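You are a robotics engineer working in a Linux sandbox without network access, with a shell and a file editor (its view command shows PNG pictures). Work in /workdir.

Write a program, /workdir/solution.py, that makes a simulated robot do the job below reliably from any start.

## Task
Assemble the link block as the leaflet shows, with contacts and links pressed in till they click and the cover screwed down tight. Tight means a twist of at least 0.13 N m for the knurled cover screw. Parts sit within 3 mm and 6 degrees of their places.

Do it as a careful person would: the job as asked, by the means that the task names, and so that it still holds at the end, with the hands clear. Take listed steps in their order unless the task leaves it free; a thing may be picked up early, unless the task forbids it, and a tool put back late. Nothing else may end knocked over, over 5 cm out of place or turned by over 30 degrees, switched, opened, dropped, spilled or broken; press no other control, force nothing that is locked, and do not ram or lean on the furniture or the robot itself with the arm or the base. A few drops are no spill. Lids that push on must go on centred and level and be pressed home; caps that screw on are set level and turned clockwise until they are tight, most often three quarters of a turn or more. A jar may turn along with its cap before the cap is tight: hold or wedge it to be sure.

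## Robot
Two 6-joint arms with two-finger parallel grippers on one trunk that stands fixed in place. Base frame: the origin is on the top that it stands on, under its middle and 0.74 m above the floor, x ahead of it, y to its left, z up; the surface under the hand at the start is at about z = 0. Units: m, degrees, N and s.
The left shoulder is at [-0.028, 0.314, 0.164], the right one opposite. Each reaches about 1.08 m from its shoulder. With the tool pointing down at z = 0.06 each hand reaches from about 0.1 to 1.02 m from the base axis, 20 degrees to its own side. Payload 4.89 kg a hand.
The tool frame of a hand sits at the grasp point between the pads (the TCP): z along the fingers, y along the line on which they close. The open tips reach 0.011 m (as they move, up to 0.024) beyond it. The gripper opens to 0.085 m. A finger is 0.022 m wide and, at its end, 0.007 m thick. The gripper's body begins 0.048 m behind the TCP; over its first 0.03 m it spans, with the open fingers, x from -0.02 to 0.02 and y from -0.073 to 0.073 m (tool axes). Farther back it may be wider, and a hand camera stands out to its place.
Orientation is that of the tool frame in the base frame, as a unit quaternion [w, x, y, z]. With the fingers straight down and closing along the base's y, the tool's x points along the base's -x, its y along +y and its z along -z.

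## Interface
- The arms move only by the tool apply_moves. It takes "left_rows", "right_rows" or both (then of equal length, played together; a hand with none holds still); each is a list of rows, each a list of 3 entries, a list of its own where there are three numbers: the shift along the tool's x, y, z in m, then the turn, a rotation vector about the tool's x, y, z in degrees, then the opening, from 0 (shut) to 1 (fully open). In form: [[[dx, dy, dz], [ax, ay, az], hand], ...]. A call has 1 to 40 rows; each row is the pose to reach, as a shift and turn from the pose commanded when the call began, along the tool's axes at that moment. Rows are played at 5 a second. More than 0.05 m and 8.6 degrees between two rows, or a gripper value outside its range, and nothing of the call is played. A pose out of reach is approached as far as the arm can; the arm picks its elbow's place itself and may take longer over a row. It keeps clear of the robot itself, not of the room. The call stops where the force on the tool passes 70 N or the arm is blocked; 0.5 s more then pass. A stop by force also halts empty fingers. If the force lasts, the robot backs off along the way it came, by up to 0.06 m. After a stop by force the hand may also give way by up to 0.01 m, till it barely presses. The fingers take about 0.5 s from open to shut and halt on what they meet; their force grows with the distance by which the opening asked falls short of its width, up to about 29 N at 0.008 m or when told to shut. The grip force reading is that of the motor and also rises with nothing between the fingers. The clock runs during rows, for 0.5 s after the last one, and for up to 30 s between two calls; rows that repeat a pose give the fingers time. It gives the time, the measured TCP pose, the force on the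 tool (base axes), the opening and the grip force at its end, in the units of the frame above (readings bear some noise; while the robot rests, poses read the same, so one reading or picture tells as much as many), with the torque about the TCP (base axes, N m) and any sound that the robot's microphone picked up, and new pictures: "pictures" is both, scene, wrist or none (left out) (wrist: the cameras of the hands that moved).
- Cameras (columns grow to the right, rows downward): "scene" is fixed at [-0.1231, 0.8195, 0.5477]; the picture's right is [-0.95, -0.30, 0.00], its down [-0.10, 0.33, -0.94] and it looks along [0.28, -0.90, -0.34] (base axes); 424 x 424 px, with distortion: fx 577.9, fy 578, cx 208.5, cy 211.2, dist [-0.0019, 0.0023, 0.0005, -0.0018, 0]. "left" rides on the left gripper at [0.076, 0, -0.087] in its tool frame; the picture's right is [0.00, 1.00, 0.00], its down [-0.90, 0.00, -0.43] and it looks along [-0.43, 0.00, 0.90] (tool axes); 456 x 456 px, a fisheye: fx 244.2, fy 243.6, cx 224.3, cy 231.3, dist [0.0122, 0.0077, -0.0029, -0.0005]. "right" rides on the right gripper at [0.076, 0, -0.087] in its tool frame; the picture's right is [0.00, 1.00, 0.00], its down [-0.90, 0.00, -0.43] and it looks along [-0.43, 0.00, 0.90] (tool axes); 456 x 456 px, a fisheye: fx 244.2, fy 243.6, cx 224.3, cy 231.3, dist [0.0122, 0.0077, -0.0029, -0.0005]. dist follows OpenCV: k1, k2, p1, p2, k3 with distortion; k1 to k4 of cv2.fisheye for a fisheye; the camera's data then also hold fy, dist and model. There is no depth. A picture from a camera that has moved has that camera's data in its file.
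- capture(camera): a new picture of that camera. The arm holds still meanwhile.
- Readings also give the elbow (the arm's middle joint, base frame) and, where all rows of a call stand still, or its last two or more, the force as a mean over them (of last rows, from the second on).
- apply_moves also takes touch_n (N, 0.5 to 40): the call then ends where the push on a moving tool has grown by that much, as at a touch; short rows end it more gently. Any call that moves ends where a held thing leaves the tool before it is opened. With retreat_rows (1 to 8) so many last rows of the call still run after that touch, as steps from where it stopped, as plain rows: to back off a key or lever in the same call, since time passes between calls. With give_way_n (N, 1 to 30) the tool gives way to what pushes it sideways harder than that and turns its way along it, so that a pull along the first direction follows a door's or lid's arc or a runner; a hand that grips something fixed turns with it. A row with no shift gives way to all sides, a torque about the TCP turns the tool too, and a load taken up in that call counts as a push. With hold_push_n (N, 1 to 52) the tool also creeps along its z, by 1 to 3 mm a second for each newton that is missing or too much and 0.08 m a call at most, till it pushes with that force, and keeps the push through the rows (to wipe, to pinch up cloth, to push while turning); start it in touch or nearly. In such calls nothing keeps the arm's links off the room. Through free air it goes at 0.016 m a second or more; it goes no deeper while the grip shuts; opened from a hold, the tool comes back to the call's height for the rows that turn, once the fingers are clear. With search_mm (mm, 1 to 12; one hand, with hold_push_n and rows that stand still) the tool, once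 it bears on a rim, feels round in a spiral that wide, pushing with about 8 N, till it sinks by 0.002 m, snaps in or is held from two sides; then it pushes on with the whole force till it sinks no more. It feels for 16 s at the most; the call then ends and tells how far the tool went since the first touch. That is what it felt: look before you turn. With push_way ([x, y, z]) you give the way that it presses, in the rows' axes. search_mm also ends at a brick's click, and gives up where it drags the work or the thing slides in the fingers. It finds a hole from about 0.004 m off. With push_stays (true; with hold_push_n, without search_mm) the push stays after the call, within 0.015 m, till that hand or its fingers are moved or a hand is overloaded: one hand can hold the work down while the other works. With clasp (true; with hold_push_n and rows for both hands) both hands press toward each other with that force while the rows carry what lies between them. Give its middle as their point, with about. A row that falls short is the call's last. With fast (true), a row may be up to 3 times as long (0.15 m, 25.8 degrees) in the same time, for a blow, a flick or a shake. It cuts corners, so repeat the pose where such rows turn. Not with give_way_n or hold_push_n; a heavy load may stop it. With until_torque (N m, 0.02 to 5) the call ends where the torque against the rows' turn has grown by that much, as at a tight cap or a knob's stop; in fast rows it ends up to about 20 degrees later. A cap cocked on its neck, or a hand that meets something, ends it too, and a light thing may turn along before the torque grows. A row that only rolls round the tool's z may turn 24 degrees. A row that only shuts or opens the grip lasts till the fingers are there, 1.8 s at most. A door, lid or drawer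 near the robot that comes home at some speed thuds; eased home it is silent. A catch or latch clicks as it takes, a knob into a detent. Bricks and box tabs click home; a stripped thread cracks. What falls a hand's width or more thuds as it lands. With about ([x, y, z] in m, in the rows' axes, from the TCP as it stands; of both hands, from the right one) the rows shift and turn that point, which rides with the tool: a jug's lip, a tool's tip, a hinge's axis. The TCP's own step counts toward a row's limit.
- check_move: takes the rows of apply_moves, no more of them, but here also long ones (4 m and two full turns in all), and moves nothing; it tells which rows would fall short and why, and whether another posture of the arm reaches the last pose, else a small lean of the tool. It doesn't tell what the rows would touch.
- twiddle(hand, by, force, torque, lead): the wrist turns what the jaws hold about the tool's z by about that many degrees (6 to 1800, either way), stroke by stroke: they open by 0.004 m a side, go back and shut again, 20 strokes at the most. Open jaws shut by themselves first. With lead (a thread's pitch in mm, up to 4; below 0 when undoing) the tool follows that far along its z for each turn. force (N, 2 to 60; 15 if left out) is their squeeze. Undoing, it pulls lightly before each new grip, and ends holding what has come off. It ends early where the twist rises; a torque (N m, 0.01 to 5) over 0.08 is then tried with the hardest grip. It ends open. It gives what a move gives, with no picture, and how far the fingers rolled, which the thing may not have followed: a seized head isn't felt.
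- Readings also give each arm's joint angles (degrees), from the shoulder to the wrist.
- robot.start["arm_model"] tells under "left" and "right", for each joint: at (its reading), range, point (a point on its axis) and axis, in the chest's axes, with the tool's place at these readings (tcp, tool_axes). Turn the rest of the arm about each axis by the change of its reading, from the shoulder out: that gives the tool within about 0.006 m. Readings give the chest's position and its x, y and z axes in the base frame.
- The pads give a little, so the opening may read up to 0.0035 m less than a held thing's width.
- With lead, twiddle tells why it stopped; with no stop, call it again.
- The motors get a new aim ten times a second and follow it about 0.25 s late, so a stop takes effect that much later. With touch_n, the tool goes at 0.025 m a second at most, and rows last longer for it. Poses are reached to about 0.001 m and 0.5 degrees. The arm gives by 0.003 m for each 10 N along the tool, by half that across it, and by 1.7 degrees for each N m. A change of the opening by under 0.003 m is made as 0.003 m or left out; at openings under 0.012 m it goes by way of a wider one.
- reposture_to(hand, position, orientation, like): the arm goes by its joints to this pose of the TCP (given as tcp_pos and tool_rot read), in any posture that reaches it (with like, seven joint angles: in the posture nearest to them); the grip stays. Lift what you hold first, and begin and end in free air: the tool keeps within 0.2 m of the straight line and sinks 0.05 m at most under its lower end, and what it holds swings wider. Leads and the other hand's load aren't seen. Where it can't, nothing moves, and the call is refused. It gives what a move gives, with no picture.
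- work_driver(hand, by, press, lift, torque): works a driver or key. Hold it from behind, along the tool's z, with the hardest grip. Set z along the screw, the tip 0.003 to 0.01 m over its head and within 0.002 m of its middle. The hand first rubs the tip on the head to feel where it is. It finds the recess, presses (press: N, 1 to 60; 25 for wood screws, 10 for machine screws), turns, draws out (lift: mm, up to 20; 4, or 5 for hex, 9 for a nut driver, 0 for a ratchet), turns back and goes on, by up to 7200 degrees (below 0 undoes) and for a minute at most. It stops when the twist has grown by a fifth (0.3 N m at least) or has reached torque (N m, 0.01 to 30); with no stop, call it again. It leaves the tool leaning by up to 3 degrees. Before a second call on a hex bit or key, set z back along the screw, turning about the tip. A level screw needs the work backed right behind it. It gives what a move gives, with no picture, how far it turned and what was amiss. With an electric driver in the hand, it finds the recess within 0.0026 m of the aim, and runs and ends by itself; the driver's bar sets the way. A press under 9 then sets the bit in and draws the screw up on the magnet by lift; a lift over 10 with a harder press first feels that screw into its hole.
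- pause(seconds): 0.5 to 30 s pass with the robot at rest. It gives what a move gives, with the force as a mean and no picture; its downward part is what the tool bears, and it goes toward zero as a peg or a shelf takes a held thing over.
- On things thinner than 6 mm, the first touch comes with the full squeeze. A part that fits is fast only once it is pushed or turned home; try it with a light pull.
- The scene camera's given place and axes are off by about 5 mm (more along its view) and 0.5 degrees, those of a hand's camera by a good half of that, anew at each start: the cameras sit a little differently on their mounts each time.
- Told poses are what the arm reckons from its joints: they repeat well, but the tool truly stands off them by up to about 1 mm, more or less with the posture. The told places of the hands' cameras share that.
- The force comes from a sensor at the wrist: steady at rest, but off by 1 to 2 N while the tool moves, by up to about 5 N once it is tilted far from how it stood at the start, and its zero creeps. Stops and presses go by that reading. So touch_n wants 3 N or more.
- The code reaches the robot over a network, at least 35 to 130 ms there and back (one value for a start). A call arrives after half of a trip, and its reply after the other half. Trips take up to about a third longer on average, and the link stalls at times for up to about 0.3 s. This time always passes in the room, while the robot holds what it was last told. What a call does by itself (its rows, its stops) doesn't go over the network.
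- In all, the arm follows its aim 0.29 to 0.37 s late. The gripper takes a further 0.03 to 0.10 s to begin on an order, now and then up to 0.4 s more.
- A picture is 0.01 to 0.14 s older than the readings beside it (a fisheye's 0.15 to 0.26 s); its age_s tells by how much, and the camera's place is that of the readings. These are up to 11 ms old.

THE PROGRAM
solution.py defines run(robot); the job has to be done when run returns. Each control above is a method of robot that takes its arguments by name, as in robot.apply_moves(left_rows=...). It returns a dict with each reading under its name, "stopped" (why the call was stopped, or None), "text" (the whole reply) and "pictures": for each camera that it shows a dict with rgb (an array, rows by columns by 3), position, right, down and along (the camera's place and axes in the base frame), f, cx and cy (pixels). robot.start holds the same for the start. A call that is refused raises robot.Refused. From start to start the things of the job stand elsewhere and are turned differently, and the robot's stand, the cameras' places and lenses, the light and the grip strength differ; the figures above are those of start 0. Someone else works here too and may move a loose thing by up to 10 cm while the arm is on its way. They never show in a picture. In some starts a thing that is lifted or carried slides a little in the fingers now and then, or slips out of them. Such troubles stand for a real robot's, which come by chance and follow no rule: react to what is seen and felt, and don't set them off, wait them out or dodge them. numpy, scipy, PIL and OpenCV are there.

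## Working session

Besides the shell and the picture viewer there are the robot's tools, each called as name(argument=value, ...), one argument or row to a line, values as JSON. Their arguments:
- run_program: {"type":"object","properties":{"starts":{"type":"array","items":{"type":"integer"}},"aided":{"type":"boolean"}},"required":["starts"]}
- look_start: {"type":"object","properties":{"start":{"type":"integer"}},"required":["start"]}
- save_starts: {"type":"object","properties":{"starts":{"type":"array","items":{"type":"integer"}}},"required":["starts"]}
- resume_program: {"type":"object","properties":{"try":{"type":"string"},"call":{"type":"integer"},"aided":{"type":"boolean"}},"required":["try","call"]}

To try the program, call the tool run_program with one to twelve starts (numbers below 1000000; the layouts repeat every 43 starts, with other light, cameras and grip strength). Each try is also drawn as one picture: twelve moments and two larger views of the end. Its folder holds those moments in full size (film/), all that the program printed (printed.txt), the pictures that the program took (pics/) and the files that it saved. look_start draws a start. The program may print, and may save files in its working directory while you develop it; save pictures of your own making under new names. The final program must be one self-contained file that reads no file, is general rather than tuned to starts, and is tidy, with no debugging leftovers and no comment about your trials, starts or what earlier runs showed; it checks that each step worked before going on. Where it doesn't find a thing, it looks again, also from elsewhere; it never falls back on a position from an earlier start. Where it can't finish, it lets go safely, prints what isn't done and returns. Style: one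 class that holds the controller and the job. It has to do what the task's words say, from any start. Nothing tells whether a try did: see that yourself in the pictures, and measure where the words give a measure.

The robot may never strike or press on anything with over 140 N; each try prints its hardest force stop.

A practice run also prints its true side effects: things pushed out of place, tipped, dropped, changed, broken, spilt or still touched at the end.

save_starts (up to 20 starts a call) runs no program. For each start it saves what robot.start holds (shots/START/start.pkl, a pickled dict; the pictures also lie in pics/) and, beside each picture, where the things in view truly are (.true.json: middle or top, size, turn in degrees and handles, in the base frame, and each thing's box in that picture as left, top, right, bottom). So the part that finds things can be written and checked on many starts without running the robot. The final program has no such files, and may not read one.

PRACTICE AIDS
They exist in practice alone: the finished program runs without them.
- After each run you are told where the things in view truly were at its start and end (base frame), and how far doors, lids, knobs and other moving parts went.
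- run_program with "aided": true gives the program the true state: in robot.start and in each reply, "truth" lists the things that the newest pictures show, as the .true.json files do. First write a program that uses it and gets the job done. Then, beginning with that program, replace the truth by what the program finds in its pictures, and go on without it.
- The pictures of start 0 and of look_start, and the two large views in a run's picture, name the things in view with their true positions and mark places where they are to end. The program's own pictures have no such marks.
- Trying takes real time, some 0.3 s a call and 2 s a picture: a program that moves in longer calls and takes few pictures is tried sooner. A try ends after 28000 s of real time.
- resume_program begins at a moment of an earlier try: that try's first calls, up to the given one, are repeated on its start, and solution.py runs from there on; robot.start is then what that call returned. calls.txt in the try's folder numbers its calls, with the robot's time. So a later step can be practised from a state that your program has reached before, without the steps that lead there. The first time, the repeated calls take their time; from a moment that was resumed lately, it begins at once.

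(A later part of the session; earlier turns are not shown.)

run_program(
  starts=[2,4,5,6,7,8,9,10],
  aided=true,
)

```text
start 2: the program ran to its end; ended at 724 s after 287 calls; force stops 0; side effects: none; picture: runs/020_start2/film.png
truly, at the start (base frame, m): blue contact base middle [0.343, -0.25, 0.036], turned -99.0 degrees; white phase barrier middle [0.321, -0.399, 0.027], turned -97.0 degrees; white phase barrier middle [0.315, -0.441, 0.027], turned -97.0 degrees; amber clear cover middle [0.231, -0.238, 0.032], turned -85.0 degrees; heavy fork contact middle [0.164, -0.034, 0.024], turned -36.0 degrees; heavy fork contact middle [0.183, -0.097, 0.024], turned -94.0 degrees; heavy fork contact middle [0.221, -0.016, 0.024], turned -62.0 degrees; heavy fork contact middle [0.241, -0.079, 0.024], turned -45.0 degrees; heavy fork contact middle [0.278, 0.002, 0.024], turned -51.0 degrees; heavy fork contact middle [0.298, -0.061, 0.024], turned -31.0 degrees; red blade link middle [0.214, -0.432, 0.023], turned -97.0 degrees; yellow blade link middle [0.208, -0.478, 0.023], turned -97.0 degrees; blue blade link middle [0.219, -0.386, 0.023], turned -97.0 degrees; knurled cover screw middle [0.284, -0.485, 0.018], turned 33.0 degrees; knurled cover screw middle [0.337, -0.492, 0.018], turned 53.0 degrees; link block leaflet middle [0.569, -0.246, 0.133], turned -75.0 degrees
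truly, at the end (base frame, m): blue contact base middle [0.342, -0.249, 0.036], turned -99.0 degrees; white phase barrier middle [0.345, -0.229, 0.046], turned -99.0 degrees; white phase barrier middle [0.334, -0.276, 0.067], turned -100.0 degrees; amber clear cover middle [0.342, -0.249, 0.079], turned -99.0 degrees; heavy fork contact middle [0.32, -0.245, 0.031], turned -99.0 degrees; heavy fork contact middle [0.326, -0.206, 0.031], turned -99.0 degrees; knurled cover screw middle [0.353, -0.18, 0.074], turned 11.0 degrees; knurled cover screw middle [0.259, -0.18, 0.01], turned -19.0 degrees; link block leaflet middle [0.569, -0.246, 0.133], turned -75.0 degrees; green kit board middle [0.231, -0.238, 0.011], turned -85.0 degrees; green kit board middle [0.23, -0.048, 0.008], turned -72.0 degrees; green kit board middle [0.267, -0.439, 0.008], turned -97.0 degrees; black pressure gauge middle [0.354, 0.137, 0.041], turned -68.0 degrees; push-in hose tail middle [0.292, 0.137, 0.03], turned 177.0 degrees; blue release collet middle [0.23, 0.137, 0.016], turned -136.0 degrees; black kit board middle [0.292, 0.17, 0.008], turned -90.0 degrees

start 4: the program ran to its end; ended at 721 s after 287 calls; force stops 0; side effects: none; picture: runs/020_start4/film.png
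truly, at the start (base frame, m): blue contact base middle [0.373, -0.252, 0.036], turned -87.0 degrees; white phase barrier middle [0.348, -0.395, 0.027], turned -92.0 degrees; white phase barrier middle [0.347, -0.437, 0.027], turned -92.0 degrees; amber clear cover middle [0.24, -0.222, 0.032], turned -82.0 degrees; heavy fork contact middle [0.223, 0.033, 0.024], turned -77.0 degrees; heavy fork contact middle [0.196, -0.028, 0.024], turned -135.0 degrees; heavy fork contact middle [0.278, 0.008, 0.024], turned -104.0 degrees; heavy fork contact middle [0.251, -0.052, 0.024], turned -86.0 degrees; heavy fork contact middle [0.333, -0.016, 0.024], turned -93.0 degrees; heavy fork contact middle [0.306, -0.077, 0.024], turned -73.0 degrees; red blade link middle [0.245, -0.438, 0.023], turned -92.0 degrees; yellow blade link middle [0.243, -0.484, 0.023], turned -92.0 degrees; blue blade link middle [0.246, -0.392, 0.023], turned -92.0 degrees; knurled cover screw middle [0.319, -0.484, 0.018], turned 38.0 degrees; knurled cover screw middle [0.373, -0.486, 0.018], turned 59.0 degrees; link block leaflet middle [0.584, -0.187, 0.133], turned -93.0 degrees
truly, at the end (base frame, m): blue contact base middle [0.371, -0.25, 0.036], turned -89.0 degrees; white phase barrier middle [0.371, -0.23, 0.046], turned -89.0 degrees; white phase barrier middle [0.372, -0.27, 0.046], turned -89.0 degrees; amber clear cover middle [0.371, -0.251, 0.079], turned -89.0 degrees; heavy fork contact middle [0.35, -0.29, 0.031], turned -90.0 degrees; heavy fork contact middle [0.349, -0.25, 0.031], turned -89.0 degrees; heavy fork contact middle [0.349, -0.21, 0.031], turned -90.0 degrees; heavy fork contact middle [0.393, -0.21, 0.031], turned -90.0 degrees; red blade link middle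 [0.371, -0.21, 0.05], turned -89.0 degrees; yellow blade link middle [0.372, -0.251, 0.05], turned -89.0 degrees; blue blade link middle [0.372, -0.29, 0.05], turned -89.0 degrees; knurled cover screw middle [0.371, -0.18, 0.074], turned 24.0 degrees; knurled cover screw middle [0.315, -0.201, 0.01], turned 91.0 degrees; link block leaflet middle [0.584, -0.187, 0.133], turned -93.0 degrees; green kit board middle [0.241, -0.222, 0.011], turned -82.0 degrees; green kit board middle [0.264, -0.022, 0.008], turned -114.0 degrees

start 5: the program ran to its end; ended at 758 s after 303 calls; force stops 0; side effects: none; picture: runs/020_start5/film.png
truly, at the start (base frame, m): blue contact base middle [0.34, -0.239, 0.036], turned -81.0 degrees; white phase barrier middle [0.306, -0.397, 0.027], turned -87.0 degrees; white phase barrier middle [0.308, -0.439, 0.027], turned -87.0 degrees; amber clear cover middle [0.193, -0.255, 0.032], turned -104.0 degrees; heavy fork contact middle [0.214, -0.011, 0.024], turned -33.0 degrees; heavy fork contact middle [0.237, -0.073, 0.024], turned -91.0 degrees; heavy fork contact middle [0.27, 0.009, 0.024], turned -60.0 degrees; heavy fork contact middle [0.293, -0.053, 0.024], turned -42.0 degrees; heavy fork contact middle [0.327, 0.03, 0.024], turned -48.0 degrees; heavy fork contact middle [0.349, -0.032, 0.024], turned -28.0 degrees; red blade link middle [0.206, -0.448, 0.023], turned -87.0 degrees; yellow blade link middle [0.208, -0.494, 0.023], turned -87.0 degrees; blue blade link middle [0.204, -0.402, 0.023], turned -87.0 degrees; knurled cover screw middle [0.284, -0.488, 0.018], turned 42.0 degrees; knurled cover screw middle [0.338, -0.486, 0.018], turned 63.0 degrees; green kit board middle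 [0.26, -0.445, 0.008], turned -87.0 degrees
truly, at the end (base frame, m): blue contact base middle [0.337, -0.236, 0.036], turned -81.0 degrees; white phase barrier middle [0.334, -0.215, 0.046], turned -81.0 degrees; white phase barrier middle [0.341, -0.256, 0.046], turned -81.0 degrees; amber clear cover middle [0.338, -0.236, 0.079], turned -81.0 degrees; heavy fork contact middle [0.322, -0.279, 0.031], turned -81.0 degrees; heavy fork contact middle [0.309, -0.2, 0.031], turned -81.0 degrees; red blade link middle [0.331, -0.197, 0.05], turned -81.0 degrees; yellow blade link middle [0.338, -0.236, 0.05], turned -81.0 degrees; knurled cover screw middle [0.326, -0.167, 0.074], turned 32.0 degrees; knurled cover screw middle [0.095, -0.304, 0.008], turned -98.0 degrees; link block leaflet middle [0.551, -0.263, 0.133], turned -96.0 degrees; green kit board middle [0.193, -0.255, 0.011], turned -104.0 degrees; green kit board middle [0.283, -0.02, 0.008], turned -70.0 degrees; green kit board middle [0.264, -0.444, 0.008], turned -87.0 degrees; black pressure gauge middle [0.354, 0.137, 0.041], turned -68.0 degrees; push-in hose tail middle [0.292, 0.137, 0.03], turned 177.0 degrees

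start 6: the program ran to its end; ended at 687 s after 285 calls; force stops 0; side effects: none; picture: runs/020_start6/film.png
truly, at the start (base frame, m): blue contact base middle [0.366, -0.248, 0.036], turned -90.0 degrees; white phase barrier middle [0.312, -0.379, 0.027], turned -90.0 degrees; white phase barrier middle [0.312, -0.421, 0.027], turned -90.0 degrees; amber clear cover middle [0.215, -0.222, 0.032], turned -90.0 degrees; heavy fork contact middle [0.183, 0.001, 0.024], turned -52.0 degrees; heavy fork contact middle [0.185, -0.065, 0.024], turned -110.0 degrees; heavy fork contact middle [0.243, 0.002, 0.024], turned -79.0 degrees; heavy fork contact middle [0.245, -0.064, 0.024], turned -61.0 degrees; heavy fork contact middle [0.303, 0.003, 0.024], turned -67.0 degrees; heavy fork contact middle [0.305, -0.063, 0.024], turned -47.0 degrees; red blade link middle [0.21, -0.425, 0.023], turned -90.0 degrees; yellow blade link middle [0.21, -0.471, 0.023], turned -90.0 degrees; blue blade link middle [0.21, -0.379, 0.023], turned -90.0 degrees; knurled cover screw middle [0.286, -0.469, 0.018], turned 40.0 degrees; knurled cover screw middle [0.34, -0.469, 0.018], turned 61.0 degrees; black pressure gauge middle [0.354, 0.137, 0.041], turned -68.0 degrees
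truly, at the end (base frame, m): blue contact base middle [0.365, -0.246, 0.036], turned -90.0 degrees; white phase barrier middle [0.365, -0.224, 0.046], turned -90.0 degrees; white phase barrier middle [0.365, -0.266, 0.046], turned -90.0 degrees; amber clear cover middle [0.365, -0.246, 0.079], turned -90.0 degrees; heavy fork contact middle [0.343, -0.286, 0.031], turned -90.0 degrees; heavy fork contact middle [0.343, -0.246, 0.031], turned -90.0 degrees; heavy fork contact middle [0.343, -0.206, 0.031], turned -90.0 degrees; knurled cover screw middle [0.365, -0.176, 0.074], turned 22.0 degrees; knurled cover screw middle [0.317, -0.347, 0.01], turned 90.0 degrees; link block leaflet middle [0.532, -0.238, 0.133], turned -90.0 degrees; green kit board middle [0.215, -0.221, 0.011], turned -90.0 degrees; green kit board middle [0.242, -0.031, 0.008], turned -89.0 degrees; green kit board middle [0.261, -0.425, 0.008], turned -91.0 degrees; black pressure gauge middle [0.354, 0.137, 0.041], turned -68.0 degrees; push-in hose tail middle [0.292, 0.137, 0.03], turned 177.0 degrees; blue release collet middle [0.23, 0.137, 0.016], turned -136.0 degrees

start 7: the program ran to its end; ended at 702 s after 294 calls; force stops 0; side effects: none; picture: runs/020_start7/film.png
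truly, at the start (base frame, m): blue contact base middle [0.361, -0.238, 0.036], turned -100.0 degrees; white phase barrier middle [0.341, -0.383, 0.027], turned -93.0 degrees; white phase barrier middle [0.339, -0.425, 0.027], turned -93.0 degrees; amber clear cover middle [0.247, -0.223, 0.032], turned -92.0 degrees; heavy fork contact middle [0.261, -0.021, 0.024], turned -32.0 degrees; heavy fork contact middle [0.284, -0.083, 0.024], turned -90.0 degrees; heavy fork contact middle [0.317, 0.0, 0.024], turned -59.0 degrees; heavy fork contact middle [0.34, -0.061, 0.024], turned -41.0 degrees; heavy fork contact middle [0.373, 0.022, 0.024], turned -48.0 degrees; heavy fork contact middle [0.396, -0.04, 0.024], turned -28.0 degrees; red blade link middle [0.237, -0.424, 0.023], turned -93.0 degrees; yellow blade link middle [0.234, -0.47, 0.023], turned -93.0 degrees; blue blade link middle [0.239, -0.378, 0.023], turned -93.0 degrees; knurled cover screw middle [0.31, -0.472, 0.018], turned 37.0 degrees; knurled cover screw middle [0.364, -0.474, 0.018], turned 58.0 degrees; green kit board middle [0.291, -0.426, 0.008], turned -93.0 degrees
truly, at the end (base frame, m): blue contact base middle [0.359, -0.235, 0.036], turned -100.0 degrees; white phase barrier middle [0.363, -0.214, 0.046], turned -100.0 degrees; white phase barrier middle [0.356, -0.255, 0.046], turned -100.0 degrees; amber clear cover middle [0.359, -0.235, 0.079], turned -100.0 degrees; heavy fork contact middle [0.331, -0.271, 0.031], turned -100.0 degrees; heavy fork contact middle [0.338, -0.231, 0.031], turned -99.0 degrees; heavy fork contact middle [0.345, -0.192, 0.031], turned -100.0 degrees; knurled cover screw middle [0.371, -0.166, 0.074], turned 12.0 degrees; knurled cover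 screw middle [0.305, -0.238, 0.01], turned 4.0 degrees; green kit board middle [0.248, -0.225, 0.011], turned -93.0 degrees; link block leaflet middle [0.598, -0.288, 0.133], turned -85.0 degrees; green kit board middle [0.329, -0.031, 0.008], turned -69.0 degrees; green kit board middle [0.291, -0.426, 0.008], turned -93.0 degrees; black pressure gauge middle [0.354, 0.137, 0.041], turned -68.0 degrees; push-in hose tail middle [0.292, 0.137, 0.03], turned 177.0 degrees; blue release collet middle [0.23, 0.137, 0.016], turned -136.0 degrees

start 8: the program ran to its end; ended at 708 s after 276 calls; force stops 0; side effects: linkblock screw1 is still touched; picture: runs/020_start8/film.png
truly, at the start (base frame, m): blue contact base middle [0.378, -0.236, 0.036], turned -79.0 degrees; white phase barrier middle [0.314, -0.379, 0.027], turned -94.0 degrees; white phase barrier middle [0.311, -0.421, 0.027], turned -94.0 degrees; amber clear cover middle [0.221, -0.239, 0.032], turned -78.0 degrees; heavy fork contact middle [0.177, 0.01, 0.024], turned -70.0 degrees; heavy fork contact middle [0.157, -0.053, 0.024], turned -129.0 degrees; heavy fork contact middle [0.234, -0.008, 0.024], turned -97.0 degrees; heavy fork contact middle [0.214, -0.071, 0.024], turned -80.0 degrees; heavy fork contact middle [0.291, -0.026, 0.024], turned -86.0 degrees; heavy fork contact middle [0.271, -0.089, 0.024], turned -66.0 degrees; red blade link middle [0.209, -0.417, 0.023], turned -94.0 degrees; yellow blade link middle [0.205, -0.463, 0.023], turned -94.0 degrees; blue blade link middle [0.212, -0.371, 0.023], turned -94.0 degrees; knurled cover screw middle [0.281, -0.467, 0.018], turned 35.0 degrees; knurled cover screw middle [0.335, -0.471, 0.018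], turned 56.0 degrees; link block leaflet middle [0.586, -0.128, 0.133], turned -93.0 degrees
truly, at the end (base frame, m): blue contact base middle [0.376, -0.234, 0.036], turned -79.0 degrees; white phase barrier middle [0.372, -0.214, 0.046], turned -79.0 degrees; white phase barrier middle [0.38, -0.254, 0.046], turned -79.0 degrees; amber clear cover middle [0.376, -0.234, 0.079], turned -79.0 degrees; heavy fork contact middle [0.363, -0.278, 0.031], turned -79.0 degrees; heavy fork contact middle [0.355, -0.239, 0.031], turned -79.0 degrees; heavy fork contact middle [0.212, -0.071, 0.024], turned -88.0 degrees; heavy fork contact middle [0.347, -0.199, 0.031], turned -79.0 degrees; heavy fork contact middle [0.39, -0.19, 0.031], turned -79.0 degrees; red blade link middle [0.368, -0.195, 0.05], turned -79.0 degrees; knurled cover screw middle [0.362, -0.165, 0.074], turned 33.0 degrees; knurled cover screw middle [0.017, -0.052, 0.01], turned -32.0 degrees; link block leaflet middle [0.586, -0.128, 0.133], turned -93.0 degrees; green kit board middle [0.219, -0.24, 0.011], turned -77.0 degrees; green kit board middle [0.221, -0.04, 0.008], turned -107.0 degrees; green kit board middle [0.261, -0.421, 0.008], turned -95.0 degrees

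start 9: the program ran to its end; ended at 709 s after 286 calls; force stops 0; side effects: none; picture: runs/020_start9/film.png
truly, at the start (base frame, m): blue contact base middle [0.325, -0.237, 0.036], turned -84.0 degrees; white phase barrier middle [0.357, -0.375, 0.027], turned -78.0 degrees; white phase barrier middle [0.366, -0.416, 0.027], turned -78.0 degrees; amber clear cover middle [0.201, -0.207, 0.032], turned -89.0 degrees; heavy fork contact middle [0.254, -0.007, 0.024], turned -50.0 degrees; heavy fork contact middle [0.257, -0.073, 0.024], turned -109.0 degrees; heavy fork contact middle [0.314, -0.004, 0.024], turned -77.0 degrees; heavy fork contact middle [0.317, -0.07, 0.024], turned -60.0 degrees; heavy fork contact middle [0.374, -0.002, 0.024], turned -66.0 degrees; heavy fork contact middle [0.377, -0.067, 0.024], turned -46.0 degrees; red blade link middle [0.267, -0.441, 0.023], turned -78.0 degrees; yellow blade link middle [0.277, -0.486, 0.023], turned -78.0 degrees; blue blade link middle [0.258, -0.396, 0.023], turned -78.0 degrees; knurled cover screw middle [0.351, -0.469, 0.018], turned 52.0 degrees; knurled cover screw middle [0.403, -0.457, 0.018], turned 72.0 degrees; link block leaflet middle [0.574, -0.26, 0.133], turned -89.0 degrees
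truly, at the end (base frame, m): blue contact base middle [0.324, -0.236, 0.036], turned -83.0 degrees; white phase barrier middle [0.322, -0.216, 0.046], turned -83.0 degrees; white phase barrier middle [0.326, -0.256, 0.046], turned -83.0 degrees; amber clear cover middle [0.324, -0.236, 0.079], turned -83.0 degrees; heavy fork contact middle [0.307, -0.278, 0.031], turned -83.0 degrees; heavy fork contact middle [0.302, -0.238, 0.031], turned -83.0 degrees; heavy fork contact middle [0.297, -0.199, 0.031], turned -83.0 degrees; red blade link middle [0.319, -0.196, 0.05], turned -83.0 degrees; yellow blade link middle [0.324, -0.235, 0.05], turned -83.0 degrees; blue blade link middle [0.329, -0.275, 0.05], turned -83.0 degrees; knurled cover screw middle [0.316, -0.166, 0.074], turned 27.0 degrees; knurled cover screw middle [0.191, -0.197, 0.016], turned 137.0 degrees; link block leaflet middle [0.574, -0.26, 0.133], turned -89.0 degrees; green kit board middle [0.2, -0.209, 0.011], turned -89.0 degrees; green kit board middle [0.316, -0.037, 0.008], turned -87.0 degrees; green kit board middle [0.32, -0.43, 0.008], turned -78.0 degrees

start 10: the program ran to its end; ended at 681 s after 284 calls; force stops 0; side effects: none; picture: runs/020_start10/film.png
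truly, at the start (base frame, m): blue contact base middle [0.377, -0.238, 0.036], turned -71.0 degrees; white phase barrier middle [0.354, -0.381, 0.027], turned -81.0 degrees; white phase barrier middle [0.361, -0.422, 0.027], turned -81.0 degrees; amber clear cover middle [0.234, -0.25, 0.032], turned -88.0 degrees; heavy fork contact middle [0.256, 0.008, 0.024], turned -53.0 degrees; heavy fork contact middle [0.256, -0.058, 0.024], turned -111.0 degrees; heavy fork contact middle [0.316, 0.008, 0.024], turned -80.0 degrees; heavy fork contact middle [0.316, -0.058, 0.024], turned -62.0 degrees; heavy fork contact middle [0.376, 0.008, 0.024], turned -68.0 degrees; heavy fork contact middle [0.376, -0.058, 0.024], turned -49.0 degrees; red blade link middle [0.261, -0.443, 0.023], turned -81.0 degrees; yellow blade link middle [0.269, -0.488, 0.023], turned -81.0 degrees; blue blade link middle [0.254, -0.397, 0.023], turned -81.0 degrees; knurled cover screw middle [0.343, -0.474, 0.018], turned 49.0 degrees; knurled cover screw middle [0.397, -0.465, 0.018], turned 70.0 degrees; green kit board middle [0.316, -0.025, 0.008], turned -90.0 degrees
truly, at the end (base frame, m): blue contact base middle [0.378, -0.234, 0.036], turned -75.0 degrees; white phase barrier middle [0.373, -0.215, 0.046], turned -75.0 degrees; white phase barrier middle [0.379, -0.264, 0.066], turned -81.0 degrees; amber clear cover middle [0.378, -0.235, 0.079], turned -75.0 degrees; heavy fork contact middle [0.357, -0.24, 0.031], turned -75.0 degrees; heavy fork contact middle [0.346, -0.202, 0.031], turned -75.0 degrees; knurled cover screw middle [0.36, -0.167, 0.074], turned 35.0 degrees; knurled cover screw middle [0.225, -0.321, 0.008], turned 91.0 degrees; link block leaflet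 middle [0.561, -0.216, 0.133], turned -89.0 degrees; green kit board middle [0.232, -0.252, 0.011], turned -90.0 degrees; green kit board middle [0.321, -0.022, 0.008], turned -90.0 degrees; green kit board middle [0.316, -0.434, 0.008], turned -81.0 degrees; black pressure gauge middle [0.354, 0.137, 0.041], turned -68.0 degrees; push-in hose tail middle [0.292, 0.137, 0.03], turned 177.0 degrees; blue release collet middle [0.23, 0.137, 0.016], turned -136.0 degrees; black kit board middle [0.292, 0.17, 0.008], turned -90.0 degrees
```

```bash
cd /workdir; for d in runs/020*; do echo $d; grep -E -B1 "EVENT fit|Error" $d/log.txt | cut -c1-200 | grep -v "^--"; grep "EVENT now" $d/log.txt; grep -E "rolled.*stopped" $d/log.txt | sed 's/.*fingers rolled//'; done
```

```text
runs/020_start10
   >> insert [-0.0014  0.0006  0.0103 -0.7819  0.4112] 1.
   >> EVENT fit_link ((-0.0526, 0.046), (0, -0.04)) RuntimeError('a link does not go in') [  0.3891  -0.2749   0.0652 -72.1182  20.4112]
      held knurled cover screw [ 1.  -0.4  2.9] yaw 59. tilt 20.
   >> EVENT fit_screw ((0.0776, -0.0442), (0, -0.07)) RuntimeError('the base was not found') [  0.2394  -0.2      0.2999 -90.      -0.    ]
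   >> EVENT now knurled cover screw [ 0.226 -0.323  0.008] 91. 60. [-0.009  0.025]
: 344.0', 'strokes: 4', 'stopped: the twist at the wrist rose to the torque asked for']
runs/020_start2
      held knurled cover screw [1.8 0.6 2.6] yaw 59. tilt 20.
   >> EVENT fit_screw ((0.0776, -0.0442), (0, -0.07)) RuntimeError('the base was not found') [  0.2404  -0.1998   0.2996 -89.9192   0.0808]
   >> EVENT now knurled cover screw [ 0.259 -0.18   0.01 ] -19. 90. [-0.004  0.024]
: 371.0', 'strokes: 5', 'stopped: the twist at the wrist rose to the torque asked for']
runs/020_start4
      held knurled cover screw [1.4 0.6 4. ] yaw 59. tilt 20.
   >> EVENT fit_screw ((0.0776, -0.0442), (0, -0.07)) RuntimeError('the base was not found') [  0.2404  -0.2004   0.3    -90.      -0.1621]
   >> EVENT now knurled cover screw [ 0.315 -0.201  0.01 ] 91. 90. [-0.002  0.022]
: 324.0', 'strokes: 4', 'stopped: the twist at the wrist rose to the torque asked for']
runs/020_start5
      held knurled cover screw [-0.6  0.1  4.9] yaw 60. tilt 21.
   >> EVENT fit_screw ((0.0776, -0.0442), (0, -0.07)) RuntimeError('the base was not found') [  0.2399  -0.2004   0.2999 -89.8377   0.0814]
   >> EVENT now knurled cover screw [ 0.095 -0.304  0.008] -98. 60. [-0.007  0.023]
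: 336.0', 'strokes: 4', 'stopped: the twist at the wrist rose to the torque asked for']
runs/020_start6
      held knurled cover screw [2.4 0.9 2.8] yaw 61. tilt 20.
   >> EVENT fit_screw ((0.0776, -0.0442), (0, -0.07)) RuntimeError('the base was not found') [  0.2401  -0.2004   0.2998 -89.8379   0.0002]
   >> EVENT now knurled cover screw [ 0.317 -0.347  0.01 ] 90. 90. [-0.003  0.023]
: 326.0', 'strokes: 4', 'stopped: the twist at the wrist rose to the torque asked for']
runs/020_start7
      held knurled cover screw [0.7 0.4 2.9] yaw 59. tilt 20.
   >> EVENT fit_screw ((0.0776, -0.0442), (0, -0.07)) RuntimeError('the base was not found') [  0.2406  -0.1997   0.2999 -89.8381   0.1619]
   >> EVENT now knurled cover screw [ 0.305 -0.238  0.01 ] 4. 90. [-0.003  0.023]
: 371.0', 'strokes: 5', 'stopped: the twist at the wrist rose to the torque asked for']
runs/020_start8
#41 t92.3 move<rise<take [212.1 -71.  124.8] F [ 0.6  0.3 -0.9] o 0. 31.4  ['stopped in row 5 (left hand): the held thing left the tool; the commanded pose is now the measured one']
   >> EVENT fit_contact ((0, -0.033), (0.022, 0)) LookupError('dropped') [  0.2121  -0.071    0.1248 -80.9911   0.0872]
      held knurled cover screw [1.4 0.6 2.2] yaw 60. tilt 21.
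   >> EVENT fit_screw ((0.0776, -0.0442), (0, -0.07)) RuntimeError('the base was not found') [  0.2404  -0.2004   0.3002 -90.      -0.    ]
   >> EVENT now knurled cover screw [ 0.026 -0.054  0.01 ] -21. 90. [-0.003  0.023]
: 333.0', 'strokes: 4', 'stopped: the twist at the wrist rose to the torque asked for']
runs/020_start9
      held knurled cover screw [ 0.6 -1.   4.8] yaw 60. tilt 20.
   >> EVENT fit_screw ((0.0776, -0.0442), (0, -0.07)) RuntimeError('the base was not found') [  0.24    -0.2006   0.2998 -89.8381   0.243 ]
   >> EVENT now knurled cover screw [ 0.191 -0.197  0.016] 137. 60. [0.001 0.03 ]
: 332.0', 'strokes: 4', 'stopped: the twist at the wrist rose to the torque asked for']
```

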